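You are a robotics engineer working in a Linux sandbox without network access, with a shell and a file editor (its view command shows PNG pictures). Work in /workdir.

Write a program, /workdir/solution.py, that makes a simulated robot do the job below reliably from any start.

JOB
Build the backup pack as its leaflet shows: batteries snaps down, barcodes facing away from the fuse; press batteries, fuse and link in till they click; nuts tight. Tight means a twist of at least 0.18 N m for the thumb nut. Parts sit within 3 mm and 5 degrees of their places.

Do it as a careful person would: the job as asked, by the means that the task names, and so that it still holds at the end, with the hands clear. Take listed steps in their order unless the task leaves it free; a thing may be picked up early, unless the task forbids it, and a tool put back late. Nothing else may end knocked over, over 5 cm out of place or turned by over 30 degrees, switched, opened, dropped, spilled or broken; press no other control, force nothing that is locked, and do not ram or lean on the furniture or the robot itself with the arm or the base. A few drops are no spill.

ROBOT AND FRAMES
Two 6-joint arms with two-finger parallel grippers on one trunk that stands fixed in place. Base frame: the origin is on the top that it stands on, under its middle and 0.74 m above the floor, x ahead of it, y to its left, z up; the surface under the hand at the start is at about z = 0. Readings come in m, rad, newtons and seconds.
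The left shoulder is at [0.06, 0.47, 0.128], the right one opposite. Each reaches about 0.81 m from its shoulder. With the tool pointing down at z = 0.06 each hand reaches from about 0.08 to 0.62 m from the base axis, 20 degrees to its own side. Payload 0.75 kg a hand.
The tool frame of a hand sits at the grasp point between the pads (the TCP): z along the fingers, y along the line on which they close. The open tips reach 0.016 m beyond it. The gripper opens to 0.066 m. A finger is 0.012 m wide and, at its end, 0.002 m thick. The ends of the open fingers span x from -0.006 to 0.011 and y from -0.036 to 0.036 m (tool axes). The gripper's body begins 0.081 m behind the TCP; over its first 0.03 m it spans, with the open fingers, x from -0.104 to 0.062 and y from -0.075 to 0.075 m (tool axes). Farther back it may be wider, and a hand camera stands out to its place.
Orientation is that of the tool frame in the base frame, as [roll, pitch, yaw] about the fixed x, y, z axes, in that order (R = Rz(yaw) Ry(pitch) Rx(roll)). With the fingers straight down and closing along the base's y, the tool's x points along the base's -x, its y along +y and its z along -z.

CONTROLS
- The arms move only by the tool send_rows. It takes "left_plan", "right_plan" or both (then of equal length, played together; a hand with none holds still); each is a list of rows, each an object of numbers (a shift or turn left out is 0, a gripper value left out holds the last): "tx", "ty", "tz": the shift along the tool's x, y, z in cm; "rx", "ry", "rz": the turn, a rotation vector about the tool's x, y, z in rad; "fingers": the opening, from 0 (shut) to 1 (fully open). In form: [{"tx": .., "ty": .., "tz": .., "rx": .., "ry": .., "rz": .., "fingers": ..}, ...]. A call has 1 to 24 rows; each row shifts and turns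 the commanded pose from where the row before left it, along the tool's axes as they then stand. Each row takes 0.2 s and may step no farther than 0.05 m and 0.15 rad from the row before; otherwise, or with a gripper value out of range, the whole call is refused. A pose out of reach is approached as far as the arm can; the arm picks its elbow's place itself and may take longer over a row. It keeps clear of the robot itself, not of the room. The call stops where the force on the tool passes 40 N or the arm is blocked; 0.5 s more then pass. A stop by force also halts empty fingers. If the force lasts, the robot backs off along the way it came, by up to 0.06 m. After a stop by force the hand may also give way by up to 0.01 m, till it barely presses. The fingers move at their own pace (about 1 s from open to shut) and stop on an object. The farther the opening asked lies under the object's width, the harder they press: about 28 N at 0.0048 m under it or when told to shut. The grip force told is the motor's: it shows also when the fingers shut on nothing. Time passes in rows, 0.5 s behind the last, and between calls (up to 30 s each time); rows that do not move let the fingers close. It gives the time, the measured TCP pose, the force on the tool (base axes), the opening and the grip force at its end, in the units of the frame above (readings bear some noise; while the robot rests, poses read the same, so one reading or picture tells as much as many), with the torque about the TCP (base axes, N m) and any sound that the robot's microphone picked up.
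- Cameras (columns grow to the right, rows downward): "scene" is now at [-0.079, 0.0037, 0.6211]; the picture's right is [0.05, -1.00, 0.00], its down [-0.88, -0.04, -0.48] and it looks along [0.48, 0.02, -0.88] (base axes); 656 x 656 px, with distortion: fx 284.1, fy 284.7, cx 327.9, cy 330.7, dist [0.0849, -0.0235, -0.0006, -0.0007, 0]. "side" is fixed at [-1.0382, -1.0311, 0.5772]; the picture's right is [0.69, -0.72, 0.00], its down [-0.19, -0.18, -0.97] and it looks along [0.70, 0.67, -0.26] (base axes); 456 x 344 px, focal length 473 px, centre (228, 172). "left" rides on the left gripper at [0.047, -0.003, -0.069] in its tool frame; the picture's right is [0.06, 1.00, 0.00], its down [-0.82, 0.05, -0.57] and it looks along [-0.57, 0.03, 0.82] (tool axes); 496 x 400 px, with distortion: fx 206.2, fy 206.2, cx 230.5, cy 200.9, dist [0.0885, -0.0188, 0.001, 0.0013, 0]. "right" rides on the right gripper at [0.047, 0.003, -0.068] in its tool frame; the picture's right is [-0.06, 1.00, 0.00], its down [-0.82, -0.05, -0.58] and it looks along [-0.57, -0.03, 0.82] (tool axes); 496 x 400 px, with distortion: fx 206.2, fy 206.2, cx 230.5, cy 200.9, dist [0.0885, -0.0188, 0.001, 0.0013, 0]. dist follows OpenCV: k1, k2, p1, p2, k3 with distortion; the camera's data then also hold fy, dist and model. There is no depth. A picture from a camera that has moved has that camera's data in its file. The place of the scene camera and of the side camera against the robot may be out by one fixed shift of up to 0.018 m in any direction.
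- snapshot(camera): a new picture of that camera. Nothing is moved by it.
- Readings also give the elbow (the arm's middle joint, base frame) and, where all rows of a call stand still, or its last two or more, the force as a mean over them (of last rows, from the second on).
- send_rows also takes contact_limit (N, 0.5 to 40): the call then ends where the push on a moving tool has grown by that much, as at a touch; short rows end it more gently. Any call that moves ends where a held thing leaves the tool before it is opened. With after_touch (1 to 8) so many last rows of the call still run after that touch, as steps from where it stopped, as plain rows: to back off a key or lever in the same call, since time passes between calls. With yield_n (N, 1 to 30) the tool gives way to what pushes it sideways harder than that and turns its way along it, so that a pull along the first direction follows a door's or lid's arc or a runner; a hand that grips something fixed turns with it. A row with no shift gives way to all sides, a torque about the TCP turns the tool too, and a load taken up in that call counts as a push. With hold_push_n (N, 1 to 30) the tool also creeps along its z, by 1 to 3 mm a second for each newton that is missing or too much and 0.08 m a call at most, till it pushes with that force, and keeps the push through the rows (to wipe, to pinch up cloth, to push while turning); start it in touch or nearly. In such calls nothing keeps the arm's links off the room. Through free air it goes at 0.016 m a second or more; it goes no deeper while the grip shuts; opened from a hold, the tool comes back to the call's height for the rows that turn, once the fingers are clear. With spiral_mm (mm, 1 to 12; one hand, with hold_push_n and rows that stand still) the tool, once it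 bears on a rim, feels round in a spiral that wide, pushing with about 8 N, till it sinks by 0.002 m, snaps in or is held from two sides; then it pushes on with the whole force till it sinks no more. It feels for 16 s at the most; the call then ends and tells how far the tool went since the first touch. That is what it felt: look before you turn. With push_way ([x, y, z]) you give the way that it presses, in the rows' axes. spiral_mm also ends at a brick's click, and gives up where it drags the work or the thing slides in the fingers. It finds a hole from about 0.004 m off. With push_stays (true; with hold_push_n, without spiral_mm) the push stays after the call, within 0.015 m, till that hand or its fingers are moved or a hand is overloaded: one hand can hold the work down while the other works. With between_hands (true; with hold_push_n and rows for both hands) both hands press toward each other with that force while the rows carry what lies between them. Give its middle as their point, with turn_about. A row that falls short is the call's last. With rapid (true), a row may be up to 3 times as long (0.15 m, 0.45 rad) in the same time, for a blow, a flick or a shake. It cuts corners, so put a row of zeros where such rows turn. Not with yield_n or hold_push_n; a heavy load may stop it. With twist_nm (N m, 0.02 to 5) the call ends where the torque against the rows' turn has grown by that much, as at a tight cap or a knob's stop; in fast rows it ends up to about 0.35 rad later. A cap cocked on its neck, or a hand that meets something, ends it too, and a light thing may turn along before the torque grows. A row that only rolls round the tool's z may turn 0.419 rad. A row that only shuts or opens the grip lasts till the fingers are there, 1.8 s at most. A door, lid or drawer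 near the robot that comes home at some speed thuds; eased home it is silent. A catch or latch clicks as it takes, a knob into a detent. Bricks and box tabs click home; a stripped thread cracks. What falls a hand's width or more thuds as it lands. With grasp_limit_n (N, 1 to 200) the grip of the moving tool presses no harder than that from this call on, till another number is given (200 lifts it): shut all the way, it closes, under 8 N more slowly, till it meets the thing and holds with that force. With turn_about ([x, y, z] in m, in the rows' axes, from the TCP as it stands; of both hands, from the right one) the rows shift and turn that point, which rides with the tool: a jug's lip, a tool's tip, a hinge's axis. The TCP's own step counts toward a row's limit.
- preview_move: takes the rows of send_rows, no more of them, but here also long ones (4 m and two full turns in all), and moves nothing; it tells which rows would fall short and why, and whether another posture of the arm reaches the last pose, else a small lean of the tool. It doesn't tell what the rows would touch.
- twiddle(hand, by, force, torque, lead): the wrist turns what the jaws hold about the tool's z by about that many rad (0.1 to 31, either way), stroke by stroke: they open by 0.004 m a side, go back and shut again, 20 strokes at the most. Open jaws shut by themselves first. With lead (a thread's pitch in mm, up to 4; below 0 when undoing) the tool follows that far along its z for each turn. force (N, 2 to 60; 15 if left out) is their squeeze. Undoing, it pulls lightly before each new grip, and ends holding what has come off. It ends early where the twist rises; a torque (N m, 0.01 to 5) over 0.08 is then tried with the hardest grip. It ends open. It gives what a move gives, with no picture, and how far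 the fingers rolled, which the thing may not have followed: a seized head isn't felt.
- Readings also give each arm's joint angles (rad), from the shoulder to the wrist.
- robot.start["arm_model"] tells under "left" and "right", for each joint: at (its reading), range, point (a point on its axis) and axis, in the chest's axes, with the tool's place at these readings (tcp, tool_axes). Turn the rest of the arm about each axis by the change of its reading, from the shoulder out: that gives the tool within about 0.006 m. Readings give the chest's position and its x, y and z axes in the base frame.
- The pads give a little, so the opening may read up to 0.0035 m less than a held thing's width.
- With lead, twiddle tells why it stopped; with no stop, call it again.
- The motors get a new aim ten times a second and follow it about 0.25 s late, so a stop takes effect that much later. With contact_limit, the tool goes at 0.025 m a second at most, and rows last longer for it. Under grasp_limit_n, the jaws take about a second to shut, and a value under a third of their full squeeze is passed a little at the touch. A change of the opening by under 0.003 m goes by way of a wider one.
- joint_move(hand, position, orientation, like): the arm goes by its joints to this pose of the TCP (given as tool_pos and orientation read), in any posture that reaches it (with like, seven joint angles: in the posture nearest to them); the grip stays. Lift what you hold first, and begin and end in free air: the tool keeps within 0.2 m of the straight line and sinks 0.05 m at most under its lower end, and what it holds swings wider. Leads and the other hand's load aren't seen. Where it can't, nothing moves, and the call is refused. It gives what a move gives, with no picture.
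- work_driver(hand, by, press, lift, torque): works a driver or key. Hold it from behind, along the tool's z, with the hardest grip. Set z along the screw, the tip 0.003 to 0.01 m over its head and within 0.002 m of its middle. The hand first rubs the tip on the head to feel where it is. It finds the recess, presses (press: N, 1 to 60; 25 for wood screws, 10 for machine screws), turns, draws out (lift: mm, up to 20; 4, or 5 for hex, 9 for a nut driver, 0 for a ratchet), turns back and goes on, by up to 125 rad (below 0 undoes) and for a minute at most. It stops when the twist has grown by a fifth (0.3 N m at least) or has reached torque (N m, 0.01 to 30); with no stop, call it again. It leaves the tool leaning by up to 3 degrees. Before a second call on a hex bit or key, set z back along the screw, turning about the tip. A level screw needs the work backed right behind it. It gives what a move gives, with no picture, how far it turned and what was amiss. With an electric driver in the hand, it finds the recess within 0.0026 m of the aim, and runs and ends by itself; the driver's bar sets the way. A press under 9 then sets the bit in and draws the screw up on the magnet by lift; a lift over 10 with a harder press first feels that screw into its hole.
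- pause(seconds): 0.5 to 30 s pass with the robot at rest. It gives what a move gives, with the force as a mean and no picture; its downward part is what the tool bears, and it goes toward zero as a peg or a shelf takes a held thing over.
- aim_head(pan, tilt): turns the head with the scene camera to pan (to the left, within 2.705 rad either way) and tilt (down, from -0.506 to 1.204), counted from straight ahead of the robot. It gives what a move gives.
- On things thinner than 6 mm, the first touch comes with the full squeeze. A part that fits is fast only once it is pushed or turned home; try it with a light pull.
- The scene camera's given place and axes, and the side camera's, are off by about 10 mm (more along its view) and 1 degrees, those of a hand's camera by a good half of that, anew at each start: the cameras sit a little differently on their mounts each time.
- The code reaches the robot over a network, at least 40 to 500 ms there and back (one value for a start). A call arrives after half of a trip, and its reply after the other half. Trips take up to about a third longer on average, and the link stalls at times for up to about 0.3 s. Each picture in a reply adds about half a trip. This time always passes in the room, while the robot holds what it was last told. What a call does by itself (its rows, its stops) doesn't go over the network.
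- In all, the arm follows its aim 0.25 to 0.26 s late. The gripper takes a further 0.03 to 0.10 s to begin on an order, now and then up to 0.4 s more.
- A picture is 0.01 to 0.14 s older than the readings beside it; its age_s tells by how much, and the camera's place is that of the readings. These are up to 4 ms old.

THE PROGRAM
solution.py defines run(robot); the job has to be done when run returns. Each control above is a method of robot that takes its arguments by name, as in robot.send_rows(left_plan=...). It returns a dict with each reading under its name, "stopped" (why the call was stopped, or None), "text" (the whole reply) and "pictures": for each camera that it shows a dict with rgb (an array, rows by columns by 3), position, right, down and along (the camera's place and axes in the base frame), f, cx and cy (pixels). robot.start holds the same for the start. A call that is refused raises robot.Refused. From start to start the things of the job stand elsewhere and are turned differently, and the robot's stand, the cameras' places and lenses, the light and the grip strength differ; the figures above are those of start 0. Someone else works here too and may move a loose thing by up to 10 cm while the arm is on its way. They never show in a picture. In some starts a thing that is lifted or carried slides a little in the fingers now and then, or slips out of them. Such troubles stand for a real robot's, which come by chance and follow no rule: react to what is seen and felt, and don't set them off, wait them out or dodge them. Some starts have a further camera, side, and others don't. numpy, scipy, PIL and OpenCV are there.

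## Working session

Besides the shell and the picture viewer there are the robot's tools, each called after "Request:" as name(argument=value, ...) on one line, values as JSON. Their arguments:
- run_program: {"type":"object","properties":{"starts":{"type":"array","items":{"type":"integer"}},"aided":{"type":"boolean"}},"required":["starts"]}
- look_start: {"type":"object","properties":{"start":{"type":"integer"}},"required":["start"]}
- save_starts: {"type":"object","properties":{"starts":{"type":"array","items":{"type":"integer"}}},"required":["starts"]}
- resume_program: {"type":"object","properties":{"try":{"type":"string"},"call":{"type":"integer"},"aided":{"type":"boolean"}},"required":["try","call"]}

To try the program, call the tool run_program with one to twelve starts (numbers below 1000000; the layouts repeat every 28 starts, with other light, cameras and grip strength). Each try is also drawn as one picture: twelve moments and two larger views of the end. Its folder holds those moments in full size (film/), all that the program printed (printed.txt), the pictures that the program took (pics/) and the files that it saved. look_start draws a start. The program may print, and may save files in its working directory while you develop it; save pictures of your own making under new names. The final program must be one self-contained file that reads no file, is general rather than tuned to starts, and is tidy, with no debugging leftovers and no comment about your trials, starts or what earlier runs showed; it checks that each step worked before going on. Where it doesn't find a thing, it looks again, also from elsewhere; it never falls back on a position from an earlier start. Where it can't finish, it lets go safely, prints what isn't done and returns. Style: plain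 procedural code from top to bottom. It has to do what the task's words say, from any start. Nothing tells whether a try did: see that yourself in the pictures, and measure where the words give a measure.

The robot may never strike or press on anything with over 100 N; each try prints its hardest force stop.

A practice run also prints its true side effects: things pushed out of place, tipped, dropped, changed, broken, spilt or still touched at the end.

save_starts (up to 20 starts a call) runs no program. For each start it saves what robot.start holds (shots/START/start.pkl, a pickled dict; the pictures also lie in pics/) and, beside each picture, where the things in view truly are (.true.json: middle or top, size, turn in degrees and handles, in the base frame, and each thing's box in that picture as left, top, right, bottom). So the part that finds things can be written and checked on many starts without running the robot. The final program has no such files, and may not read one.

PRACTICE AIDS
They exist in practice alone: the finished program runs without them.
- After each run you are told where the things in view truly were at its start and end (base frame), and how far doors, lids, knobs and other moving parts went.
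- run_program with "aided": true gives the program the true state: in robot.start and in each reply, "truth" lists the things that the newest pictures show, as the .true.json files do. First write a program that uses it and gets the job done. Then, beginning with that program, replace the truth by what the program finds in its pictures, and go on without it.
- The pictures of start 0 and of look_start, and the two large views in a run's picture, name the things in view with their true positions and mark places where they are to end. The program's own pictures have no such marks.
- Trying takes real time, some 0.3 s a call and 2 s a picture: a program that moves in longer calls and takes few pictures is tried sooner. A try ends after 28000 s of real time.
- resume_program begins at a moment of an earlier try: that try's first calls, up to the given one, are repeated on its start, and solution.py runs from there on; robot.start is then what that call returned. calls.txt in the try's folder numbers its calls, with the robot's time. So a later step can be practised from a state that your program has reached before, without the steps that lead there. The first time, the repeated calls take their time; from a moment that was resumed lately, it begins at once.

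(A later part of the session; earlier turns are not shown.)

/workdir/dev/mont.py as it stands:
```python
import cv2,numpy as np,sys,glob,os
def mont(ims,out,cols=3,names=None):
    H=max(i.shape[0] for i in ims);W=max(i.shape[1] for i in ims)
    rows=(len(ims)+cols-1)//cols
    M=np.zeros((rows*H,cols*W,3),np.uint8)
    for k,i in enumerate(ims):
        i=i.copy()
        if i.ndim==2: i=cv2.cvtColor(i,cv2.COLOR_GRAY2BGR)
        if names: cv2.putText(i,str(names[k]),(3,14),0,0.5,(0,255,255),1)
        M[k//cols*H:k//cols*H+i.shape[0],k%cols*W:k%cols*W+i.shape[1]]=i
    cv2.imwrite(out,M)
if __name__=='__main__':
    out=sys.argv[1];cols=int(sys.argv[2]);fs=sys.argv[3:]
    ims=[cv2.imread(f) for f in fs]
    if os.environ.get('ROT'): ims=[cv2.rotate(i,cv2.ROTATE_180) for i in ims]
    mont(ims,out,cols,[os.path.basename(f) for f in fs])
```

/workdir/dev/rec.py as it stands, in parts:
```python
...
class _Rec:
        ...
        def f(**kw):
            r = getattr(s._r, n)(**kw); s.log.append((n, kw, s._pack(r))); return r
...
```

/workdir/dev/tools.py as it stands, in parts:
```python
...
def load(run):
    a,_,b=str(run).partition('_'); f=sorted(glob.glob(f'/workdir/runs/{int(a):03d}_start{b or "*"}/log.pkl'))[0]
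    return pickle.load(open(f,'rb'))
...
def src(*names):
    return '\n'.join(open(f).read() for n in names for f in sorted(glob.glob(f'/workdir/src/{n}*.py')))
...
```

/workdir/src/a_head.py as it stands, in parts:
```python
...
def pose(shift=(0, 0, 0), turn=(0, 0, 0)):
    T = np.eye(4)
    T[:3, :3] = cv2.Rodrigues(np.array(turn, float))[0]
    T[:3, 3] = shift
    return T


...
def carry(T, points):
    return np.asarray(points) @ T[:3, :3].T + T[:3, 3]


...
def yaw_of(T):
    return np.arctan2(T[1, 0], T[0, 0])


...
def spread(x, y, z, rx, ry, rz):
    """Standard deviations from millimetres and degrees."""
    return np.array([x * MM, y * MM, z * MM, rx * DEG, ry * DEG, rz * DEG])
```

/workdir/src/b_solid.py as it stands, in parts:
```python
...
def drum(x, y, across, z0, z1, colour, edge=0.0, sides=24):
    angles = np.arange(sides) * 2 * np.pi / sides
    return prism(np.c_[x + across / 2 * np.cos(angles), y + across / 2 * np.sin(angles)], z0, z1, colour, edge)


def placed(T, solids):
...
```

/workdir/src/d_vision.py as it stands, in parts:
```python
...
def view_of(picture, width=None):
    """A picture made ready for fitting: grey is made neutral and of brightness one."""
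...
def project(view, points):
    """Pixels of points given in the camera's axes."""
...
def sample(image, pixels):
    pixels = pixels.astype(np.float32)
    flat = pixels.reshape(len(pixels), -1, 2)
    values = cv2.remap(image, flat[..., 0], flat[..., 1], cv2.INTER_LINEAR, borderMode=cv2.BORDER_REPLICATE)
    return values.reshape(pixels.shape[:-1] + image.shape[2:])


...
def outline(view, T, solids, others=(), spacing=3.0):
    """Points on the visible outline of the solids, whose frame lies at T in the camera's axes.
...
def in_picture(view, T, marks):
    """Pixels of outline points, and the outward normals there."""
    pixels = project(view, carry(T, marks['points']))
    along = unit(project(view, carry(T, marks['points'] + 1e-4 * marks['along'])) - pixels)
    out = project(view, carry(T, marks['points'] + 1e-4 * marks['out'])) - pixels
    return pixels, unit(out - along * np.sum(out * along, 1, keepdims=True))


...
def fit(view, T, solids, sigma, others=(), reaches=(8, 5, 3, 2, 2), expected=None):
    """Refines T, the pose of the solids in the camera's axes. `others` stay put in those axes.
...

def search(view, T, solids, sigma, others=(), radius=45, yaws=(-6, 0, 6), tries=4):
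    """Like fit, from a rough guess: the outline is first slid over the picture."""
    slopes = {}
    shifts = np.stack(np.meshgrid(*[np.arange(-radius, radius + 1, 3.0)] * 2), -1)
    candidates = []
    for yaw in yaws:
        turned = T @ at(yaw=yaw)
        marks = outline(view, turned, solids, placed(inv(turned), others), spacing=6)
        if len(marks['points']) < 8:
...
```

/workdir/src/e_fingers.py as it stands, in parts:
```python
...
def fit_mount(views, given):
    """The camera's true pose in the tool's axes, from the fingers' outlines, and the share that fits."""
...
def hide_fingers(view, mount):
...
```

View /workdir/tmp/a.png

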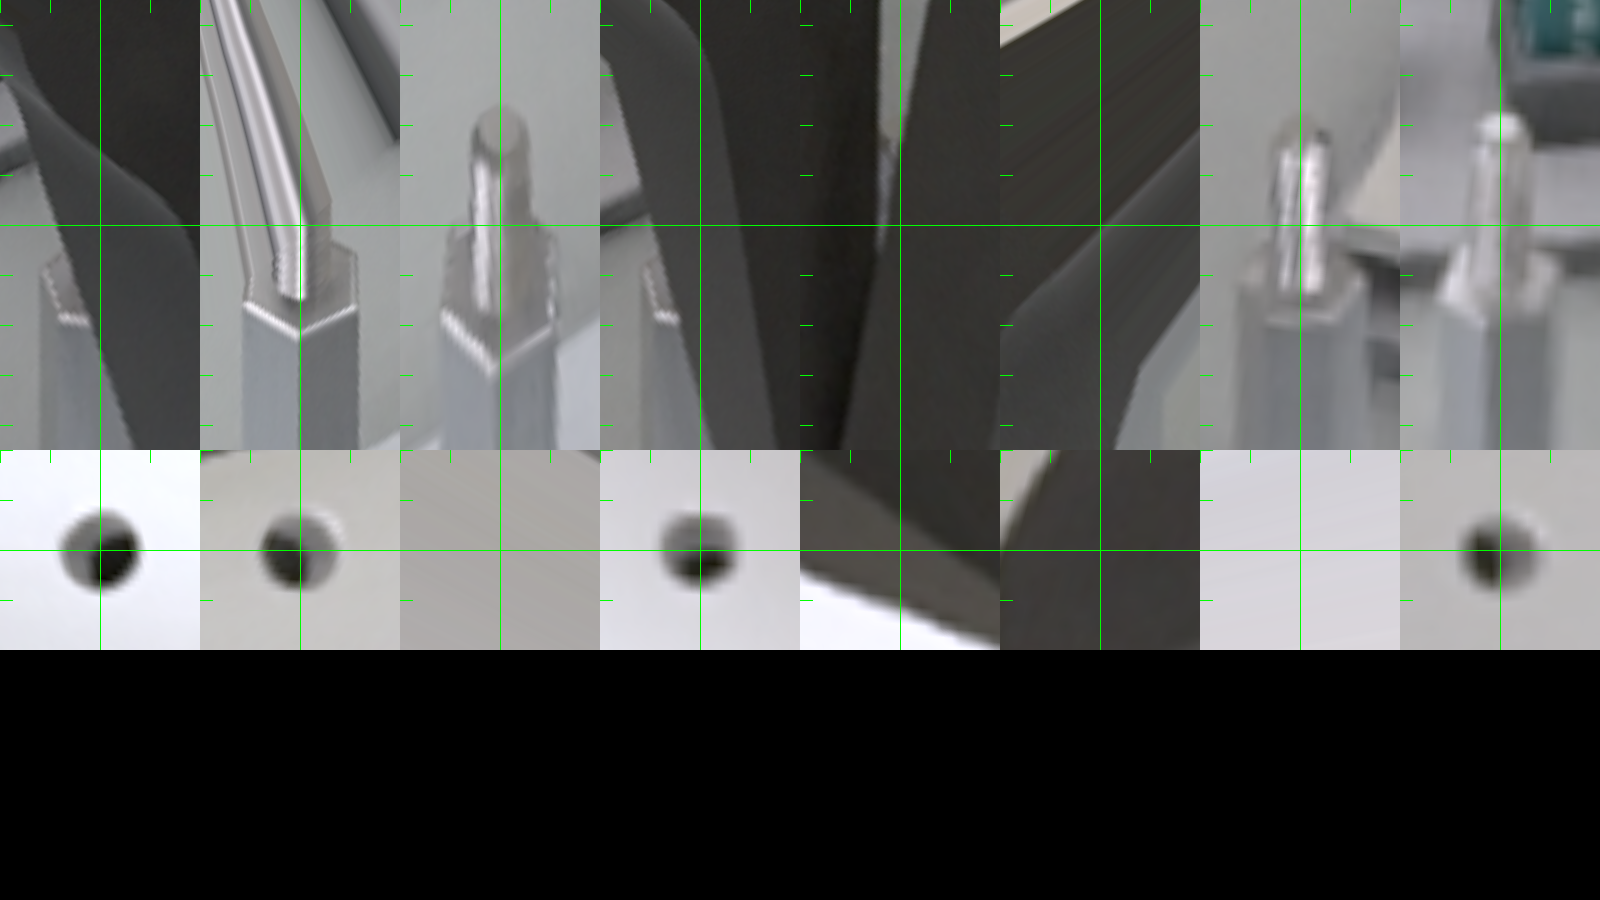

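```bash
cd /workdir/src; cat > c_models.py <<'EOF'

# ---------------------------------------------------------------- the things (mm)

DECK = 22.0
BOARD_TOP = 8.0
BATTERY_HEIGHT = 48.5
SHOULDER = 70.6
STUD_TOP = 85.0
PLATE_THICK = 4.0
SOCKETS = [(x, y) for y in (41, -1) for x in (44, 0, -44)]
STUDS = [(82, 20), (-82, 20)]
FUSE_SOCKET = (-40, -49)
LINK_SOCKET = (40, -49)
HOLDERS = [(x, y) for y in (35, -20) for x in (60, 0, -60)]

PARTS = {
    'battery': [box(0, 0, 26.1, 16.9, 0, BATTERY_HEIGHT, 'teal', 1.9)],
    'plate': [box(0, 0, 192, 54, 0, PLATE_THICK, 'light', 0.5), box(0, 0, 59.6, 14, PLATE_THICK, 23, 'dark', 2)],
    'nut': [drum(0, 0, 27, 0, 15, 'yellow', 1.2)],
    'fuse': [box(0, 0, 31.8, 13.8, 10, 34, 'yellow', 2), box(0, 0, 26, 10, 0, 10, 'foot')],
    'link': [drum(0, 0, 22, 12, 37, 'red', 2), drum(0, 0, 14, 0, 12, 'foot')],
}

STANDS = {
    'base': ([box(0, 0, 210, 140, 0, DECK, 'light', 2.5),
              box(*FUSE_SOCKET, 34.7, 18.2, DECK, DECK + 9.8, 'dark'),
              drum(*LINK_SOCKET, 23.1, DECK, DECK + 11.7, 'dark')]
             + [box(x, y, 35.1, 25.6, DECK, DECK + 11.7, 'dark') for x, y in SOCKETS]
             + [drum(x, y, 12, DECK, SHOULDER, 'steel', sides=6) for x, y in STUDS]
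             + [drum(x, y, 6, SHOULDER, STUD_TOP, 'steel', sides=6) for x, y in STUDS]),
    'battery board': ([box(0, 0, 200, 140, 0, BOARD_TOP, 'board')]
                      + [box(x, y, 36.4, 27, BOARD_TOP, 20.5, 'dark') for x, y in HOLDERS]),
    'parts board': [box(0, 0, 200, 140, 0, BOARD_TOP, 'board'),
                    box(-70, -32, 36.4, 19.8, BOARD_TOP, 16.5, 'dark'),
                    drum(-18, -32, 24.2, BOARD_TOP, 19, 'dark')],
}

# Where the parts are kept on their boards.
STOCK = {
    'battery board': [('battery', at(x, y, BOARD_TOP)) for x, y in HOLDERS],
    'parts board': [('plate', at(0, 32.7, 16)), ('nut', at(30, -32, BOARD_TOP)), ('nut', at(77, -32, BOARD_TOP)),
                    ('fuse', at(-70, -32, BOARD_TOP)), ('link', at(-18, -32, BOARD_TOP))],
}

EOF
python3 - <<'EOF'
s=open('d_vision.py').read()
i=s.index('def search(')
s=s[:i]+'''def search(view, T, solids, sigma, others=(), radius=0.025, yaws=(-6, 0, 6), tries=4):
    """Like fit, from a rough guess: the outline is first slid and turned in its own plane."""
    stride = 2.5 * np.linalg.norm(T[:3, 3]) / view['focal'][0]
    steps = np.arange(-radius, radius + stride / 2, stride)
    shifts = np.stack(np.meshgrid(steps, steps, [0.0]), -1)[:, :, 0] @ T[:3, :3].T
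    slopes = {}
    candidates = []
    for yaw in yaws:
        turned = T @ at(yaw=yaw)
        marks = outline(view, turned, solids, placed(inv(turned), others), spacing=5)
        if len(marks['points']) < 8:
            continue
        normals = in_picture(view, turned, marks)[1]
        points = carry(turned, marks['points']).astype(np.float32)
        score = np.zeros(shifts.shape[:2], np.float32)
        for colour in set(marks['colour']):
            if colour not in slopes:
                soft = cv2.GaussianBlur(view['channels'][colour], (0, 0), 1.5)
                slope = np.dstack(np.gradient(soft)[::-1]) * (view['hidden'] == 0)[..., None]
                slopes[colour] = slope / (np.linalg.norm(slope, axis=2, keepdims=True) + 0.03)
                slopes[colour][[0, -1]] = slopes[colour][:, [0, -1]] = 0
            own = marks['colour'] == colour
            found = sample(slopes[colour], project(view, points[own, None, None] + shifts.astype(np.float32)))
            score -= np.einsum('nijk,nk->ij', found, normals[own]) / len(points)
        for row, column in np.argwhere(score == cv2.dilate(score, np.ones((5, 5)))):
            candidates.append((score[row, column], pose(shifts[row, column]) @ turned))
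    candidates.sort(key=lambda c: -c[0])
    fits = [fit(view, start, solids, sigma, others, reaches=(8, 6, 4, 3, 2, 2)) for _, start in candidates[:tries]]
    return max(fits, key=lambda f: f[1] ** 2 * np.sqrt(f[2]), default=(T, 0.0, 0))

'''
open('d_vision.py','w').write(s)
EOF
cat > f_arm.py <<'EOF'

# ---------------------------------------------------------------- the arms

UPPER_ARM = np.array([0.05955, 0.3])
FOREARM = 0.3
WRIST_TO_TOOL = 0.1997
FULL_OPENING = 0.066
SIDE = {'right': 1, 'left': -1}
# Half the width of each joint's dead band (rad), before it has been felt.
SLACK = np.array([0.006, 0.012, 0.009, 0.005, 0.004, 0.007])


class Trouble(Exception):
    """A step that could not be done."""


def about(axis, angle):
    return pose(turn=np.eye(3)[axis] * angle)


def forward(hand, q):
    side = SIDE[hand]
    return (pose((0.06, -0.47 * side, 0.128)) @ about(2, side * q[0]) @ about(1, q[1])
            @ pose((UPPER_ARM[0], 0, UPPER_ARM[1])) @ about(1, q[2] - np.pi / 2) @ pose((FOREARM, 0, 0))
            @ about(0, side * q[3]) @ about(1, q[4]) @ pose((WRIST_TO_TOOL, 0, 0))
            @ about(0, side * q[5]) @ about(1, np.pi / 2))


def inverse(hand, T):
    """Joint angles for a tool pose; an arm that can't reach it comes out stretched."""
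    side = SIDE[hand]
    wrist = T[:3, 3] - WRIST_TO_TOOL * T[:3, 2] - (0.06, -0.47 * side, 0.128)
    upper, far = np.linalg.norm(UPPER_ARM), np.linalg.norm(wrist)
    kink = np.arctan2(*UPPER_ARM)
    bend = np.arccos(np.clip((far ** 2 - upper ** 2 - FOREARM ** 2) / (2 * upper * FOREARM), -1, 1))
    lean = np.arctan2(np.hypot(*wrist[:2]), wrist[2]) - np.arctan2(FOREARM * np.sin(bend), upper + FOREARM * np.cos(bend))
    swing = np.arctan2(wrist[1], wrist[0])
    M = inv(about(2, swing) @ about(1, lean + bend - np.pi / 2)) @ T @ about(1, -np.pi / 2)
    return np.array([side * swing, lean - kink, bend + kink, side * np.arctan2(M[1, 0], -M[2, 0]),
                     np.arccos(np.clip(M[0, 0], -1, 1)), side * np.arctan2(M[0, 1], M[0, 2])])


def new_arm(robot, hand):
    arm = dict(robot=robot, hand=hand, band=np.c_[np.zeros(6), SLACK],
               doubt=np.tile(np.diag([0.01 ** 2, 0.003 ** 2]), (6, 1, 1)),
               shift=np.zeros(3), skew=np.eye(3), held=None, heard='')
    take_reading(arm, robot.start)
    arm['aim'] = arm['read'].copy()
    return arm


def take_reading(arm, reply):
    hand = arm['hand']
    arm['read'] = pose(reply[hand + '_tool_pos'])
    arm['read'][:3, :3] = Rotation.from_euler('xyz', reply[hand + '_orientation']).as_matrix()
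    arm['joints'] = inverse(hand, arm['read'])
    arm['width'] = reply[hand + '_grip_width']
    arm['force'] = np.array(reply[hand + '_contact_force'])
    arm['reply'] = reply


def tool(arm):
    """Where the tool truly is: the reading, put right by what its camera last saw."""
    T = pose(arm['read'][:3, 3] + arm['shift'])
    T[:3, :3] = arm['skew'] @ arm['read'][:3, :3]
    return T


def as_read(arm, T):
    read = pose(T[:3, 3] - arm['shift'])
    read[:3, :3] = arm['skew'].T @ T[:3, :3]
    return read


def lose_aim(arm):
    """After a call that set the arm's aim by itself, takes it to be where the arm rests."""
    arm['aim'] = forward(arm['hand'], arm['joints'] - arm['band'][:, 0])
    arm['doubt'][:, 0, 0] += 0.015 ** 2


def send(arm, rows, **options):
    """Plays rows. Returns whether all of them ran."""
    for first in range(0, len(rows), 24):
        reply = arm['robot'].send_rows(**{arm['hand'] + '_plan': rows[first:first + 24]}, **options)
        take_reading(arm, reply)
        if reply['stopped'] or 'out of reach' in reply['text']:
            lose_aim(arm)
            return False
    return True


def rows_through(arm, aims):
    """Rows that lead the arm's aim through these poses."""
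    rows = []
    for aim in aims:
        while True:
            step = gap(arm['aim'], aim)
            size = max(np.linalg.norm(step[:3]) / 0.048, np.linalg.norm(step[3:]) / 0.145, 1.0)
            step /= size
            rows.append(dict(zip(('tx', 'ty', 'tz', 'rx', 'ry', 'rz'), (step * [100, 100, 100, 1, 1, 1]).tolist())))
            arm['aim'] = arm['aim'] @ pose(step[:3], step[3:])
            if size == 1.0:
                break
    return rows


def joint_path(arm, goals, stride):
    """Joint angles along straight lines through true tool poses, about `stride` apart."""
    hand = arm['hand']
    path = []
    start, start_q = arm['read'], arm['joints']
    for goal in goals:
        goal = as_read(arm, goal)
        goal_q = inverse(hand, goal)
        roll = SIDE[hand] * np.array([start_q[5], goal_q[5]])
        A, B = start @ about(2, -roll[0]), goal @ about(2, -roll[1])
        way = gap(A, B)
        turn = np.linalg.norm(way[3:] + [0, 0, roll[1] - roll[0]])
        count = int(max(np.linalg.norm(way[:3]) / stride, turn / 0.125)) + 1
        for t in np.arange(1, count + 1) / count:
            path.append(inverse(hand, A @ pose(t * way[:3], t * way[3:]) @ about(2, roll[0] + t * (roll[1] - roll[0]))))
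        start, start_q = goal, goal_q
    return path


def feel_bands(arm, before, last_way):
    """Learns each joint's sag and dead band from where it came to rest (a small Kalman filter)."""
    moved = arm['joints'] - before
    error = arm['joints'] - inverse(arm['hand'], arm['aim'])
    travel = np.linalg.norm(moved[:3])
    for j in range(6):
        arm['doubt'][j] += np.diag([0.0005 ** 2 + (0.03 * travel) ** 2 + (0.003 * moved[j]) ** 2,
                                    0.0004 ** 2 + (0.005 * travel) ** 2])
        if last_way[j] == 0:
            continue
        stuck = moved[j] * last_way[j] < 0.0006 and abs(moved[j]) < 0.002
        H = np.array([1, -last_way[j]])
        surprise = error[j] - H @ arm['band'][j] - (0.002 * last_way[j] if stuck else 0)
        gain = arm['doubt'][j] @ H / (H @ arm['doubt'][j] @ H + 0.001 ** 2)
        arm['band'][j] += gain * surprise
        arm['doubt'][j] -= np.outer(gain, H @ arm['doubt'][j])
    arm['band'][:, 1] = np.clip(arm['band'][:, 1], 0.3 * SLACK, 2.5 * SLACK)


def move(arm, *goals, stride=0.03, width=None, free=True):
    """Moves the tool through true poses, leading each joint by its dead band.

    With free=False the tool may meet something, so nothing is learned from where it ends.
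    """
    before = last = arm['joints']
    way = np.zeros(6)
    aims = []
    for q in joint_path(arm, goals, stride):
        turning = np.abs(q - last) > 0.0008
        way = np.where(turning, np.sign(q - last), way)
        last = np.where(turning, q, last)
        aims.append(forward(arm['hand'], q - arm['band'][:, 0] + way * arm['band'][:, 1]))
    rows = rows_through(arm, aims + aims[-1:])
    if width is not None:
        rows[0]['fingers'] = min(width / FULL_OPENING, 1.0)
    done = send(arm, rows)
    if done and free:
        feel_bands(arm, before, way)
    return done


def grip(arm, width):
    send(arm, [dict(fingers=min(width / FULL_OPENING, 1.0))])

EOF
cat > g_look.py <<'EOF'

# ---------------------------------------------------------------- looking

def upright(x, y, yaw, z=0.0):
    return pose((x, y, z), (0, 0, yaw))


def solids_of(world, stand):
    """A stand with the parts that are on it."""
    return STANDS[stand] + [s for part in world['parts'] if part['on'] == stand
                            for s in placed(part['at'], PARTS[part['kind']])]


def scene_view(robot):
    return view_of(robot.snapshot(camera='scene')['pictures']['scene'])


def find_stand(view, world, stand, around, radius=0.13):
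    """A stand's pose from the scene camera, or None."""
    T, share, count = search(view, inv(view['camera']) @ around, solids_of(world, stand),
                             spread(30, 30, 15, 0.7, 0.7, 10), radius=radius, yaws=range(-42, 43, 7), tries=6)
    if share < 0.5:
        return None
    eye, found = view['camera'][:3, 3], view['camera'] @ T
    spot = eye + (found[:3, 3] - eye) * eye[2] / (eye[2] - found[2, 3])
    return upright(spot[0], spot[1], yaw_of(found))


def hand_view(arm):
    hand = arm['hand']
    view = view_of(arm['robot'].snapshot(camera=hand)['pictures'][hand], arm['width'])
    if 'mount' in arm:
        hide_fingers(view, arm['mount'])
    return view


def camera_pose(arm):
    return tool(arm) @ arm['mount']


def calibrate(arm):
    """Finds how the hand's camera sits on its mount."""
    arm.pop('mount', None)
    views = []
    for width in (0.025, FULL_OPENING):
        grip(arm, width)
        views.append(hand_view(arm))
    mount, share = fit_mount(views, inv(arm['read']) @ views[-1]['camera'])
    arm['mount'] = mount
    return share


def held_solids(arm):
    """What the hand holds, in its camera's axes."""
    if arm['held'] is None:
        return []
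    solids = placed(inv(arm['mount']) @ arm['held']['at'], PARTS[arm['held']['kind']])
    return [dict(solid, colour='clutter') for solid in solids]


def sight_stand(arm, view, world, stand, radius=0.0):
    """Puts the arm's reading right from its picture of a stand. Returns whether the stand was seen."""
    guess = inv(camera_pose(arm)) @ world[stand]
    solids, others = solids_of(world, stand), held_solids(arm)
    T, share, count = guess, 0.0, 0
    if not radius:
        T, share, count = fit(view, guess, solids, spread(3, 3, 3, 1, 1, 1), others)
    if share < 0.75:
        found = search(view, guess, solids, spread(15, 15, 10, 4, 4, 4), others, radius or 0.02)
        T, share, count = max((T, share, count), found, key=lambda f: f[1])
    log('sight', stand, share, count, gap(guess, T) / spread(1, 1, 1, 1, 1, 1), view=view, T=T, solids=solids, others=others)
    if share < 0.6 or count < 40:
        return False
    true = world[stand] @ inv(T) @ inv(arm['mount'])
    arm['shift'] = true[:3, 3] - arm['read'][:3, 3]
    arm['skew'] = true[:3, :3] @ arm['read'][:3, :3].T
    return True

EOF
cd ../dev; cat > s1.py <<'EOF'
from tools import *
import time
exec(src('a','b','c','d','e','f','g'))
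world=dict(parts=[dict(kind=k,on=s,at=T) for s in STOCK for k,T in STOCK[s]])
for i in range(28):
    s=pickle.load(open(f'../shots/{i}/start.pkl','rb'));v=view_of(s['pictures']['scene'])
    tr=__import__('json').load(open(f'../shots/{i}/pics/000_scene.true.json'))['things']
    def g(n): 
        t=[t for t in tr if t['name']==n][0];return upright(*t['centre'][:2],t['yaw']*DEG)
    truth={'base':g('backup pack base'),'battery board':g('backup battery')@at(60,-35),'parts board':g('clamp plate')@at(0,-33)}
    o=[];t0=time.time()
    for st,y in(('base',0),('battery board',0.28),('parts board',-0.24)):
        T=find_stand(v,world,st,upright(0.16,y,-90*DEG))
        o.append(None if T is None else np.round([*(T[:2,3]-truth[st][:2,3])*1000,(yaw_of(T)-yaw_of(truth[st]))/DEG],1).tolist())
    print(i,o,round(time.time()-t0,1))
EOF
python3 s1.py
```

```text
0 [[2.2, 12.4, 0.3], [1.0, 18.1, -0.3], [4.2, 6.3, 0.4]] 1.2
1 [[-15.6, 9.1, 0.5], [-18.2, 1.1, 0.7], [-10.4, 13.0, 0.6]] 1.1
2 [[-0.0, 5.6, -0.2], [2.8, 3.1, -0.2], [1.2, 10.6, -0.5]] 1.2
3 [[4.7, -6.1, -0.2], [4.6, -12.2, 0.1], [7.1, -1.9, -0.5]] 1.3
4 [[-0.3, 9.4, 0.3], [-0.5, 2.2, -0.0], [2.5, 16.2, 0.6]] 1.2
5 [[-5.7, 17.1, 1.2], [-11.7, 18.9, 1.0], [0.8, 17.7, 1.6]] 1.1
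6 [[-1.8, -0.2, 0.6], [-6.7, -3.4, 1.2], [4.5, 1.5, 0.9]] 1.4
7 [[-11.3, -0.6, -0.2], [-11.2, -3.3, -0.5], [-9.7, 1.5, -0.3]] 1.1
8 [[-9.2, -3.3, -0.1], [-6.5, -10.2, -0.1], [-7.5, 3.1, -0.5]] 1.4
9 [[13.4, 9.9, 0.8], [9.9, 10.3, 0.8], [18.3, 6.7, 0.4]] 1.1
10 [[-5.5, -9.4, 0.1], [-3.9, -14.0, -0.2], [-4.1, -4.1, 0.2]] 1.1
11 [[7.9, 10.4, -0.3], [10.9, 5.4, 0.0], [6.9, 18.7, 0.0]] 1.3
12 [[2.4, 12.3, 0.8], [-1.9, 9.9, 0.3], [5.9, 10.5, 0.8]] 1.2
13 [[-11.1, -7.6, -1.0], [-8.2, -10.2, -0.6], [-12.7, -4.9, -1.0]] 1.7
14 [[-25.5, 5.9, -0.1], [-24.3, -1.6, -0.4], [-26.5, 11.7, -0.8]] 1.3
15 [[-4.0, 6.9, -0.6], [0.6, 1.9, -0.7], [-5.3, 13.8, -1.3]] 1.5
16 [[1.2, -8.1, 0.2], [1.6, -13.0, -0.5], [2.7, -2.4, -0.3]] 1.9
17 [[-10.9, 4.6, 0.5], [-14.0, 1.6, 0.3], [-6.7, 5.3, 0.6]] 1.1
18 [[-1.3, -10.0, -0.1], [-1.4, -6.0, -0.5], [-1.0, -14.7, -0.3]] 1.3
19 [[-9.2, -8.7, 0.9], [-12.4, -4.4, 0.9], [-5.7, -12.5, 0.5]] 1.0
20 [[-7.9, 4.2, 0.2], [-9.3, -3.7, 0.2], [-5.7, 12.6, -0.8]] 1.1
21 [[3.3, 4.7, 0.3], [5.8, -3.2, -0.3], [3.9, 12.2, -0.4]] 1.3
22 [[-6.6, 13.2, -0.4], [-5.0, 17.2, -0.2], [-6.8, 10.0, -0.1]] 1.1
23 [[-10.1, 1.3, -0.9], [-7.2, 7.1, -0.4], [-12.1, -5.6, -0.3]] 1.2
24 [[1.8, 18.8, 0.1], [0.3, 11.7, 0.5], [5.4, 27.4, 0.1]] 1.1
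25 [[-1.0, -13.7, -0.3], [1.9, -19.7, -1.3], [-2.6, -14.8, -0.7]] 1.3
26 [[6.7, -12.0, -0.1], [8.1, -23.1, -0.3], [7.5, -5.5, -0.7]] 1.7
27 [[-7.5, -5.2, 0.8], [-10.3, -8.6, 1.0], [-2.5, -4.5, 0.2]] 1.5
```

```bash
cd /workdir/dev; cat > rec.py <<'EOF'


# ---- development only: record every call ----
import pickle as _pk, os as _os
np.set_printoptions(precision=2, suppress=True, linewidth=200)
_N = [0]
def log(*a, view=None, T=None, solids=None, others=(), more=()):
    tag = ''
    if view is not None:
        _N[0] += 1; tag = '[%03d]' % _N[0]; s = 1.5
        i = np.clip(view['rgb'][:, :, ::-1] * 0.5, 0, 1) ** 0.7 * 255
        i = cv2.resize(i.astype(np.uint8), None, fx=s, fy=s, interpolation=cv2.INTER_CUBIC)
        for (Tk, sk, ok), c in zip([(T, solids, others)] + list(more), [(0, 255, 0), (255, 0, 255), (0, 255, 255)]):
            if Tk is None: continue
            m = outline(view, Tk, sk, placed(inv(Tk), ok))
            for u, v in (project(view, carry(Tk, m['points'])) + 0.5) * s - 0.5:
                cv2.circle(i, (int(round(u * 8)), int(round(v * 8))), 5, c, -1, cv2.LINE_AA, 3)
        if view['width'] is not None: i = cv2.rotate(i, cv2.ROTATE_180)
        cv2.imwrite('v%03d.jpg' % _N[0], i, [cv2.IMWRITE_JPEG_QUALITY, 92])
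        REC.note('view', n=_N[0], what=a, T=T, solids=solids, others=others, width=view['width'], hidden=np.packbits(view['hidden']), more=more)
    print('%4d %6.1f' % (REC.n, REC.clock), tag, *[round(float(x), 3) if isinstance(x, (float, np.floating)) else x for x in a], flush=True)
class _Rec:
    def __init__(s, robot):
        s._r = robot; s.start = robot.start; s.Refused = robot.Refused; s.log = [('start', {}, s._pack(robot.start))]; s.n = 0; s.clock = 0
    def _pack(s, r):
        r = dict(r); pics = {}
        for c, p in r.get('pictures', {}).items():
            p = dict(p); p['png'] = cv2.imencode('.png', p.pop('rgb'), [cv2.IMWRITE_PNG_COMPRESSION, 1])[1]; pics[c] = p
        r['pictures'] = pics
        return r
    def note(s, kind, **kw):
        s.log.append(('note', dict(kw, kind=kind), {}))
    def __getattr__(s, n):
        def f(**kw):
            r = getattr(s._r, n)(**kw); s.log.append((n, kw, s._pack(r))); s.n += 1; s.clock = r.get('clock', s.clock)
            extra = [l for l in r['text'].split('\n') if not l.startswith(('clock', 'left_', 'right_', 'chest', 'head pan', 'taken', 'left joints', 'right joints'))]
            if extra or r.get('stopped'): print('%4d %6.1f   >' % (s.n, s.clock), n, r.get('stopped'), extra, flush=True)
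            return r
        return f
_run = run
REC = None
def run(robot):
    global REC
    REC = _Rec(robot)
    try:
        _run(REC)
    finally:
        _pk.dump(REC.log, open('log.pkl', 'wb'))
EOF
cat > x3.py <<'EOF'
HAND = np.array([[0, -1, 0, 0], [-1, 0, 0, 0.0025], [0, 0, -1, 0], [0, 0, 0, 1.0]])
def err(arm,T,tag): log(tag,'err',gap(T,tool(arm))/spread(1,1,1,1,1,1),'F',arm['force'],'w',arm['width']*1000,'band',arm['band'].T.ravel()*1000)
def run(robot):
    world=dict(parts=[dict(kind=k,on=s,at=T) for s in STOCK for k,T in STOCK[s]])
    v=view_of(robot.start['pictures']['scene'])
    for st,y in(('base',0),('battery board',0.28),('parts board',-0.24)):
        world[st]=find_stand(v,world,st,upright(0.16,y,-90*DEG))
    L,R=new_arm(robot,'left'),new_arm(robot,'right')
    move(R,upright(0.28,-0.3,-90*DEG,0.2)@HAND)
    move(L,upright(0.26,0.3,-90*DEG,0.16)@HAND)
    log('calib',calibrate(L))
    for k,sock in((0,0),(2,1),(4,2)):
        part=world['parts'][k]
        P=world['battery board']@part['at']
        for z,rad in((110,0.04),(80,0)):
            T=P@at(0,0,z)@HAND; move(L,T,width=0.042); err(L,T,'hover')
            v=hand_view(L); sight_stand(L,v,world,'battery board',rad); err(L,T,'seen')
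        move(L,T); err(L,T,'again')
        T=P@at(0,0,46)@HAND; move(L,T,stride=0.012); err(L,T,'down')
        v=hand_view(L); sight_stand(L,v,world,'battery board'); err(L,T,'seen')
        grip(L,0); err(L,T,'shut')
        v=hand_view(L); sight_stand(L,v,world,'battery board'); err(L,T,'seen')
        L['held']=dict(kind='battery',at=inv(tool(L))@P); part['on']='hand'
        def inhand(v):
            g=inv(L['mount'])@L['held']['at']
            T,q,n=fit(v,g,PARTS['battery'],spread(1,2,2,4,1.5,1.5))
            L['held']['at']=L['mount']@T
            log('held',q,n,gap(at(0,0,46)@HAND,inv(L['held']['at']))/spread(1,1,1,1,1,1),view=v,T=T,solids=PARTS['battery'])
        move(L,P@at(0,0,75)@HAND,P@at(0,0,140)@HAND,stride=0.02)
        inhand(hand_view(L))
        S=world['base']@at(*SOCKETS[sock],DECK)
        move(L,S@at(0,0,80)@inv(L['held']['at']))
        for z,rad in((50,0.04),(25,0),(16,0),(16,0)):
            T=S@at(0,0,z)@inv(L['held']['at']); move(L,T,stride=0.015); err(L,T,'hover')
            v=hand_view(L); sight_stand(L,v,world,'base',rad); inhand(v)
            log('bat-socket',gap(S,tool(L)@L['held']['at'])/spread(1,1,1,1,1,1))
        for z in(10,5,0,-5,-10,-20):
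            T=S@at(0,0,z)@inv(L['held']['at']); move(L,T,stride=0.004,free=False)
            log('push',z,gap(S,tool(L)@L['held']['at'])/spread(1,1,1,1,1,1),L['force'],L['reply']['left_moment'],(L['joints']-inverse('left',L['aim']))*1000)
        v=hand_view(L); sight_stand(L,v,world,'base'); inhand(v)
        log('bat-socket',gap(S,tool(L)@L['held']['at'])/spread(1,1,1,1,1,1))
        for f in (10,18,26):
            send(L,[{}]*8,hold_push_n=f)
            log('push',f,gap(S,tool(L)@L['held']['at'])/spread(1,1,1,1,1,1),L['force'])
        send(L,[{}]*2); log('after',gap(S,tool(L)@L['held']['at'])/spread(1,1,1,1,1,1),L['force'])
        v=hand_view(L); sight_stand(L,v,world,'base'); inhand(v)
        log('bat-socket',gap(S,tool(L)@L['held']['at'])/spread(1,1,1,1,1,1))
        lose_aim(L)
        grip(L,0.034); L['held']=None; part.update(on='base',at=at(*SOCKETS[sock],DECK))
        T=S@at(0,0,120)@HAND; move(L,T,stride=0.015); err(L,T,'up')
        v=hand_view(L); sight_stand(L,v,world,'base')
        move(L,P@at(0,0,130)@HAND)
EOF
cat > mk.sh <<'EOF'
#!/bin/bash
cd /workdir; cat src/[a-g]_*.py dev/$1 dev/rec.py > solution.py; python3 -m py_compile solution.py
EOF
chmod +x mk.sh; ./mk.sh x3.py
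```

```text
(no output)
```

Request:
run_program(starts=[4], aided=true)

```text
start 4: the program ran to its end; ended at 128 s after 114 calls; force stops 0; side effects: none; picture: runs/006_start4/film.png
truly, at the start (base frame, m): backup pack base middle [0.172, 0.007, 0.043], turned -78.0 degrees; clamp plate middle [0.179, -0.235, 0.028], turned -93.0 degrees; backup battery middle [0.194, 0.347, 0.032], turned -88.0 degrees; backup battery middle [0.196, 0.287, 0.032], turned 92.0 degrees; backup battery middle [0.198, 0.227, 0.032], turned -88.0 degrees; backup battery middle [0.139, 0.345, 0.032], turned 92.0 degrees; backup battery middle [0.141, 0.285, 0.032], turned -88.0 degrees; backup battery middle [0.143, 0.225, 0.032], turned -88.0 degrees; thumb nut middle [0.112, -0.262, 0.016], turned 87.0 degrees; thumb nut middle [0.11, -0.309, 0.016], turned 87.0 degrees; fuse carrier middle [0.117, -0.162, 0.025], turned -93.0 degrees; link plug middle [0.114, -0.214, 0.027], turned 87.0 degrees; backup pack leaflet middle [0.39, 0.035, 0.133], turned -88.0 degrees; clamp board middle [0.146, -0.233, 0.009], turned -93.0 degrees; battery board middle [0.161, 0.286, 0.011], turned -88.0 degrees; vacuum head leaflet middle [0.621, 0.02, 0.133], turned -90.0 degrees
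truly, at the end (base frame, m): backup pack base middle [0.172, 0.007, 0.043], turned -78.0 degrees; clamp plate middle [0.179, -0.235, 0.028], turned -93.0 degrees; backup battery middle [0.211, 0.014, 0.046], turned -77.0 degrees; backup battery middle [0.196, 0.287, 0.032], turned 92.0 degrees; backup battery middle [0.221, -0.029, 0.046], turned -78.0 degrees; backup battery middle [0.139, 0.345, 0.032], turned 92.0 degrees; backup battery middle [0.203, 0.058, 0.045], turned -78.0 degrees; backup battery middle [0.143, 0.225, 0.032], turned -88.0 degrees; thumb nut middle [0.112, -0.262, 0.016], turned 87.0 degrees; thumb nut middle [0.11, -0.309, 0.016], turned 87.0 degrees; fuse carrier middle [0.117, -0.162, 0.025], turned -93.0 degrees; link plug middle [0.114, -0.214, 0.027], turned 87.0 degrees; battery board middle [0.161, 0.286, 0.011], turned -88.0 degrees; clamp board middle [0.146, -0.233, 0.009], turned -93.0 degrees; teal t-shirt middle [0.365, -0.481, 0.011], its own corners (two of the hem, then the upper outer ends) [[0.485, -0.457, 0.013], [0.483, -0.522, 0.009], [0.397, -0.551, 0.009], [0.398, -0.408, 0.011]], the middle of its top edge [0.49, -0.478, 0.008], 28% lying open; yellow t-shirt middle [0.315, 0.519, 0.011], its own corners (two of the hem, then the upper outer ends) [[0.435, 0.543, 0.013], [0.433, 0.478, 0.009], [0.347, 0.449, 0.009], [0.348, 0.592, 0.011]], the middle of its top edge [0.44, 0.522, 0.008], 27% lying open
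   3.6   12.86   2.53   1.93   6.92]
  96  105.2 [046] sight base 0.884 349 [ 0.09 -0.17  0.28 -0.24 -0.18 -0.07]
  96  105.2 [047] held 0.971 68 [ 1.6   0.33 -2.62 -0.1  -2.37 -0.43]
  96  105.2  bat-socket [-0.17  0.68 15.29  0.25  0.22  0.22]
  97  106.4  hover err [ 0.34 -0.26  0.89 -0.31 -0.    0.18] F [ 0.8 -0.1 -0.4] w 25.0 band [ 11.37  75.06  69.8   -7.2  -70.    13.46   5.38   7.12  13.51   2.51   2.91   5.75]
  98  106.4 [048] sight base 0.903 362 [ 0.11 -0.03  0.01 -0.12  0.08  0.  ]
  98  106.4 [049] held 0.986 69 [ 1.54  0.25 -2.56 -0.23 -2.23 -0.48]
  98  106.4  bat-socket [-0.14 -0.29 15.17  0.26  0.12 -0.23]
  99  107.8  push 10 [ 0.84  0.64  8.27  0.1  -0.17 -0.06] [ 0.1 -0.8  0.7] [0.0, -0.04, -0.02] [ 16.35  70.58  58.54 -11.75 -74.95  13.28]
 100  108.7  push 5 [0.33 1.53 4.77 0.1  0.06 0.06] [0.4 0.7 2.1] [0.09, 0.02, -0.02] [  8.94  70.44  53.23 -11.5  -65.51   7.05]
 101  109.9  push 0 [0.3  1.63 1.07 0.1  0.13 0.18] [0.1 1.3 4.2] [0.13, 0.01, -0.02] [  3.38  69.49  49.96 -11.41 -60.18   8.57]
 102  111.1  push -5 [ 0.64  1.57 -2.13  0.11  0.07  0.18] [ 0.   3.7 10. ] [0.3, 0.12, -0.04] [  3.57  67.29  46.89 -11.25 -55.9   14.1 ]
 103  112.5   > send_rows None ['heard: snap']
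 103  112.5  push -10 [ 0.83  1.81 -5.13  0.22  0.13  0.17] [ 0.1  4.9 11.2] [0.23, 0.11, -0.05] [  4.18  65.78  41.98 -13.23 -48.42  15.1 ]
 104  114.1  push -20 [ 0.93  2.61 -9.53  0.32  0.06 -0.06] [-1.4  9.8 19.3] [0.36, 0.15, -0.06] [  3.42  56.99  35.42 -14.67 -34.4    9.94]
 105  114.1 [050] sight base 0.894 271 [-0.1  -0.11 -0.08  0.13  0.07 -0.05]
 105  114.1 [051] held 0.429 30 [ 1.34  0.23 -2.55 -0.11 -1.62 -0.52]
 105  114.1  bat-socket [ 0.85  3.03 -9.61  0.81  0.11 -0.04]
 106  116.5  push 10 [ 0.71  3.05 -9.71  0.81  0.17 -0.04] [0.8 5.9 9. ]
 107  118.7  push 18 [ 0.73  3.15 -9.91  0.81  0.17 -0.04] [-0.9  9.1 18.6]
 108  120.9  push 26 [  0.6    2.78 -18.51   0.81   0.11  -0.1 ] [-2.9 13.3 26.8]
 109  121.8  after [  0.6    2.78 -18.51   0.81   0.11  -0.1 ] [-4.  14.3 26.9]
 110  121.8 [052] sight base 0.911 267 [-0.07 -0.29 -0.13  0.04  0.02 -0.03]
 110  121.8 [053] held 0.224 15 [ 2.27  0.27 -2.56 -0.06 -2.13 -0.55]
 110  121.8  bat-socket [  0.64   3.54 -18.41   0.26   0.14  -0.1 ]
 112  125.2  up err [ 4.28  3.23 20.85 -0.97  0.39  0.35] F [ 0.  -0.4 -0.9] w 34.3 band [  17.63   90.19  116.67   -1.47 -114.93   13.72    5.41    7.2    14.56    2.48    3.91    5.75]
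 113  125.2 [054] sight base 0.796 382 [-0.32  1.61 -0.79  0.11  0.42  0.35]
```

```bash
cd /workdir; cut -c1-230 runs/006*/printed.txt | head -64
```

```text
   6    8.9  calib 0.981
   7   10.7  hover err [-1.32  1.4   4.7  -0.89 -0.23  0.16] F [-0.6 -0.1  1.1] w 42.1 band [ 3.09  3.87  4.76 -7.06 -3.77  3.88  5.89  9.13  8.86  2.36  3.9   6.88]
   8   10.7 [001] sight battery board 0.812 346 [15.08  1.08 -3.3   3.1  -1.06  3.44]
   8   10.7  seen err [-3.72 11.97  4.39 -1.94  2.85  3.62] F [-0.6 -0.1  1.1] w 42.1 band [ 3.09  3.87  4.76 -7.06 -3.77  3.88  5.89  9.13  8.86  2.36  3.9   6.88]
   9   12.1  hover err [-0.09 -0.51 -0.51  0.14  0.15  0.01] F [ 0.  -0.2  1. ] w 42.1 band [ 1.52  3.72  3.22 -3.82 -3.32  0.31  5.97  9.14  8.93  2.6   3.92  7.05]
  10   12.1 [002] sight battery board 0.82 347 [ 0.92 -0.78  0.29 -0.32 -0.36 -0.15]
  10   12.1  seen err [-0.53 -0.04 -0.06 -0.22 -0.18 -0.14] F [ 0.  -0.2  1. ] w 42.1 band [ 1.52  3.72  3.22 -3.82 -3.32  0.31  5.97  9.14  8.93  2.6   3.92  7.05]
  11   13.2  again err [-0.83 -0.05 -1.36  0.18 -0.24 -0.13] F [ 0.2 -1.7 -0.2] w 42.1 band [ 1.16  1.79  2.8  -5.32 -3.2   1.82  5.61  7.27  9.01  4.06  3.95  8.53]
  12   14.6  down err [-0.26  0.77 -0.16  0.06 -0.07 -0.25] F [-0.1 -0.2  0.6] w 42.1 band [ 1.16 -0.62  5.2  -5.99 -4.35  4.58  5.61  7.55  8.88  3.98  3.88  8.2 ]
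  13   14.6 [003] sight battery board 0.749 287 [ 0.06 -0.05 -0.05 -0.07 -0.08 -0.12]
  13   14.6  seen err [-0.36  0.83 -0.18 -0.01 -0.14 -0.37] F [-0.1 -0.2  0.6] w 42.1 band [ 1.16 -0.62  5.2  -5.99 -4.35  4.58  5.61  7.55  8.88  3.98  3.88  8.2 ]
  14   16.2  shut err [-0.97  1.01  0.32 -0.18 -0.42 -0.31] F [-0.3  0.1  2.9] w 25.3 band [ 1.16 -0.62  5.2  -5.99 -4.35  4.58  5.61  7.55  8.88  3.98  3.88  8.2 ]
  15   16.2 [004] sight battery board 0.678 238 [ 0.18 -0.02  0.02 -0.03 -0.07 -0.08]
  15   16.2  seen err [-1.04  1.18  0.38 -0.25 -0.46 -0.39] F [-0.3  0.1  2.9] w 25.3 band [ 1.16 -0.62  5.2  -5.99 -4.35  4.58  5.61  7.55  8.88  3.98  3.88  8.2 ]
  17   18.5 [005] held 0.729 51 [-0.73  1.52  0.03 -0.4   0.43  0.01]
  19   22.5  hover err [-2.87 -0.42 -1.17 -0.18 -0.02 -0.36] F [ 1.1 -1.5  0.4] w 25.3 band [ 2.65 10.73 -4.04 -7.41  5.7   4.53  2.9  10.65 15.16  4.05  8.27  7.95]
  20   22.5 [006] sight base 0.986 430 [ 8.13 -5.67 -1.34 -0.86 -0.03  0.9 ]
  20   22.5 [007] held 0.703 52 [-0.66  1.58 -0.03 -0.41  0.26  0.1 ]
  20   22.5  bat-socket [-6.95  6.81 53.15  0.71  0.19 -0.45]
  21   24.1  hover err [-2.38  1.15  3.81 -0.04 -0.16 -0.15] F [1.  0.2 0.5] w 25.3 band [ 0.53 10.07  6.14 -9.85 -3.38  4.33  4.1  11.02 13.18  4.19  6.53  7.96]
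  22   24.1 [008] sight base 0.943 443 [-0.28 -0.16 -0.08 -0.11  0.12 -0.18]
  22   24.1 [009] held 0.729 51 [-0.62  1.56  0.   -0.41  0.2  -0.1 ]
  22   24.1  bat-socket [-1.18  2.7  21.47  0.22 -0.08  0.13]
  23   25.3  hover err [ 0.82  0.44  1.02 -0.04  0.01 -0.14] F [0.9 1.1 0.6] w 25.3 band [ 1.08  9.74  8.35 -9.77 -4.91  6.18  3.82 11.19 12.57  4.18  6.11  7.61]
  24   25.3 [010] sight base 0.966 401 [ 0.23  0.55  0.9   0.05 -0.14 -0.06]
  24   25.3 [011] held 0.703 52 [-0.62  1.49 -0.05 -0.54  0.13  0.07]
  24   25.3  bat-socket [-0.6  -1.36 13.89 -0.13  0.05  0.37]
  25   26.5  hover err [ 0.1  -1.09 -1.9  -0.09 -0.24  0.44] F [-0.5  2.3 -1. ] w 25.3 band [  2.98   9.74   1.27 -11.92   0.7    3.59   5.23  11.19   6.59   2.04   1.37   5.04]
  26   26.5 [012] sight base 0.974 412 [-0.33 -0.8  -0.66 -0.15  0.13  0.12]
  26   26.5 [013] held 0.694 50 [-0.51  1.51 -0.09 -0.56  0.08  0.09]
  26   26.5  bat-socket [ 1.37  0.75 18.71  0.34 -0.06 -0.55]
  27   28.1  push 10 [ 1.32  1.07 10.92  0.18 -0.11 -0.08] [ 0.  -1.8  0.3] [0.03, 0.01, -0.06] [  7.86   1.71 -13.98 -17.19   5.66  -2.69]
  28   29.3  push 5 [ 1.38  0.99 10.12  0.08 -0.16  0.15] [ 0.2 -0.4  1.2] [0.08, -0.01, -0.01] [  1.91   8.85 -21.06 -15.18  15.88   0.02]
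  29   30.6  push 0 [ 1.59  0.85  5.43  0.07 -0.22  0.03] [0.6 1.2 5.3] [0.1, 0.02, 0.04] [ -3.05  -3.05 -20.83 -15.11  15.34   8.36]
  30   32.0  push -5 [ 2.11  0.98  2.23  0.07 -0.45  0.03] [-0.3  2.   8.1] [0.12, 0.06, -0.04] [ -3.28  -6.65 -20.48 -15.03  14.58   3.02]
  31   33.6   > send_rows None ['heard: snap']
  31   33.6  push -10 [ 2.2   0.83 -0.85  0.07 -0.85  0.09] [ 0.5  1.7 13.5] [0.18, 0.06, -0.04] [ -3.06 -15.15 -11.64 -14.98   7.27  -0.79]
  32   35.4  push -20 [ 2.96  0.74 -1.43  0.07 -1.31  0.04] [-1.3  5.4 19.4] [0.27, 0.16, -0.08] [ -2.91 -29.34 -18.25 -14.71  20.05   2.93]
  33   35.4 [014] sight base 0.944 354 [ 0.13 -0.06  0.06  0.32 -0.1  -0.19]
  33   35.4 [015] held 0.838 57 [ 0.38  0.08 -0.32 -0.38  1.86 -0.68]
  33   35.4  bat-socket [ 1.14  3.39 -2.12  1.53 -1.04 -0.53]
  34   37.8  push 10 [ 0.82  3.39 -2.32  1.54 -0.63 -0.42] [-0.6  4.  10.3]
  35   40.0  push 18 [ 0.91  3.3  -2.32  1.42 -0.75 -0.41] [-2.2  5.4 19.7]
  36   42.2  push 26 [  0.57   3.17 -16.42   1.42  -0.75  -0.41] [-2.1  8.8 23.3]
  37   43.1  after [  0.57   3.17 -16.42   1.42  -0.75  -0.41] [-2.2  8.6 23.7]
  38   43.1 [016] sight base 0.953 303 [-0.28 -0.06 -0.19  0.1  -0.07  0.03]
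  38   43.1 [017] held 0.328 22 [ 1.01  0.28 -0.33 -0.2   1.55 -0.69]
  38   43.1  bat-socket [  0.94   3.59 -16.35   1.02  -0.5   -0.45]
  40   46.3  up err [ 3.41  0.45 31.11 -2.27  0.27  0.76] F [ 0.8  0.  -1. ] w 33.9 band [  7.81  47.5   36.74  -8.09 -33.31  -3.02   5.2   11.65   6.78   2.06   1.56   5.  ]
  41   46.3 [018] sight base 0.954 478 [ 0.19 -0.   -0.06 -0.29  0.19  0.23]
  43   50.9  hover err [ 1.04 -0.96 -1.6   0.76 -0.85  0.1 ] F [ 1.  -1.3 -0.5] w 42.3 band [ 27.26  25.67  36.48 -15.78 -46.25  25.49   5.76  11.03   6.8    2.28   1.92   5.8 ]
  44   50.9 [019] sight battery board 0.87 410 [-12.65   7.53   1.35   1.25   0.8   -0.33]
  44   50.9  seen err [  6.28 -11.79   1.06   1.56   0.39  -0.24] F [ 1.  -1.3 -0.5] w 42.3 band [ 27.26  25.67  36.48 -15.78 -46.25  25.49   5.76  11.03   6.8    2.28   1.92   5.8 ]
  45   52.4  hover err [-2.02 -0.17  2.76 -0.55  0.34 -0.01] F [-1.2  0.3  0.3] w 42.3 band [ 22.02  36.33  33.12 -16.58 -49.16  21.46   5.54   3.6    6.93   1.55   1.2    5.64]
  46   52.4 [020] sight battery board 0.753 299 [-0.69  0.13 -0.16  0.19  0.04 -0.4 ]
  46   52.4  seen err [-1.76 -0.53  2.77 -0.51  0.53 -0.4 ] F [-1.2  0.3  0.3] w 42.3 band [ 22.02  36.33  33.12 -16.58 -49.16  21.46   5.54   3.6    6.93   1.55   1.2    5.64]
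  47   53.6  again err [-0.3   0.62  1.07 -0.38  0.02 -0.11] F [ 1.5 -0.4  0.5] w 42.3 band [ 22.47  38.94  33.28 -18.42 -49.26  21.46   5.1    6.03   6.91   1.5    1.3    5.64]
  48   55.0  down err [-2.08 -0.04  1.17 -0.54 -0.1  -0.8 ] F [ 1.3 -0.2  1.5] w 42.3 band [ 22.29  50.67  28.49 -18.42 -51.05  31.77   5.09   4.82   7.13   1.5    1.2    2.1 ]
  49   55.0 [021] sight battery board 0.727 282 [ 0.65 -0.53  0.12 -0.17 -0.2  -0.23]
  49   55.0  seen err [-2.21  0.58  0.96 -0.74 -0.27 -1.03] F [ 1.3 -0.2  1.5] w 42.3 band [ 22.29  50.67  28.49 -18.42 -51.05  31.77   5.09   4.82   7.13   1.5    1.2    2.1 ]
  50   56.8  shut err [-2.02  0.69  1.26 -0.51 -0.1  -1.03] F [-0.5  0.1  0.7] w 25.2 band [ 22.29  50.67  28.49 -18.42 -51.05  31.77   5.09   4.82   7.13   1.5    1.2    2.1 ]
  51   56.8 [022] sight battery board 0.698 254 [-0.1   0.31 -0.25  0.37  0.04  0.08]
  51   56.8  seen err [-2.14  0.57  1.31 -0.47  0.28 -0.94] F [-0.5  0.1  0.7] w 25.2 band [ 22.29  50.67  28.49 -18.42 -51.05  31.77   5.09   4.82   7.13   1.5    1.2    2.1 ]
  53   59.1 [023] held 0.718 51 [-0.14  0.55 -0.99 -0.85 -0.35 -0.61]
```

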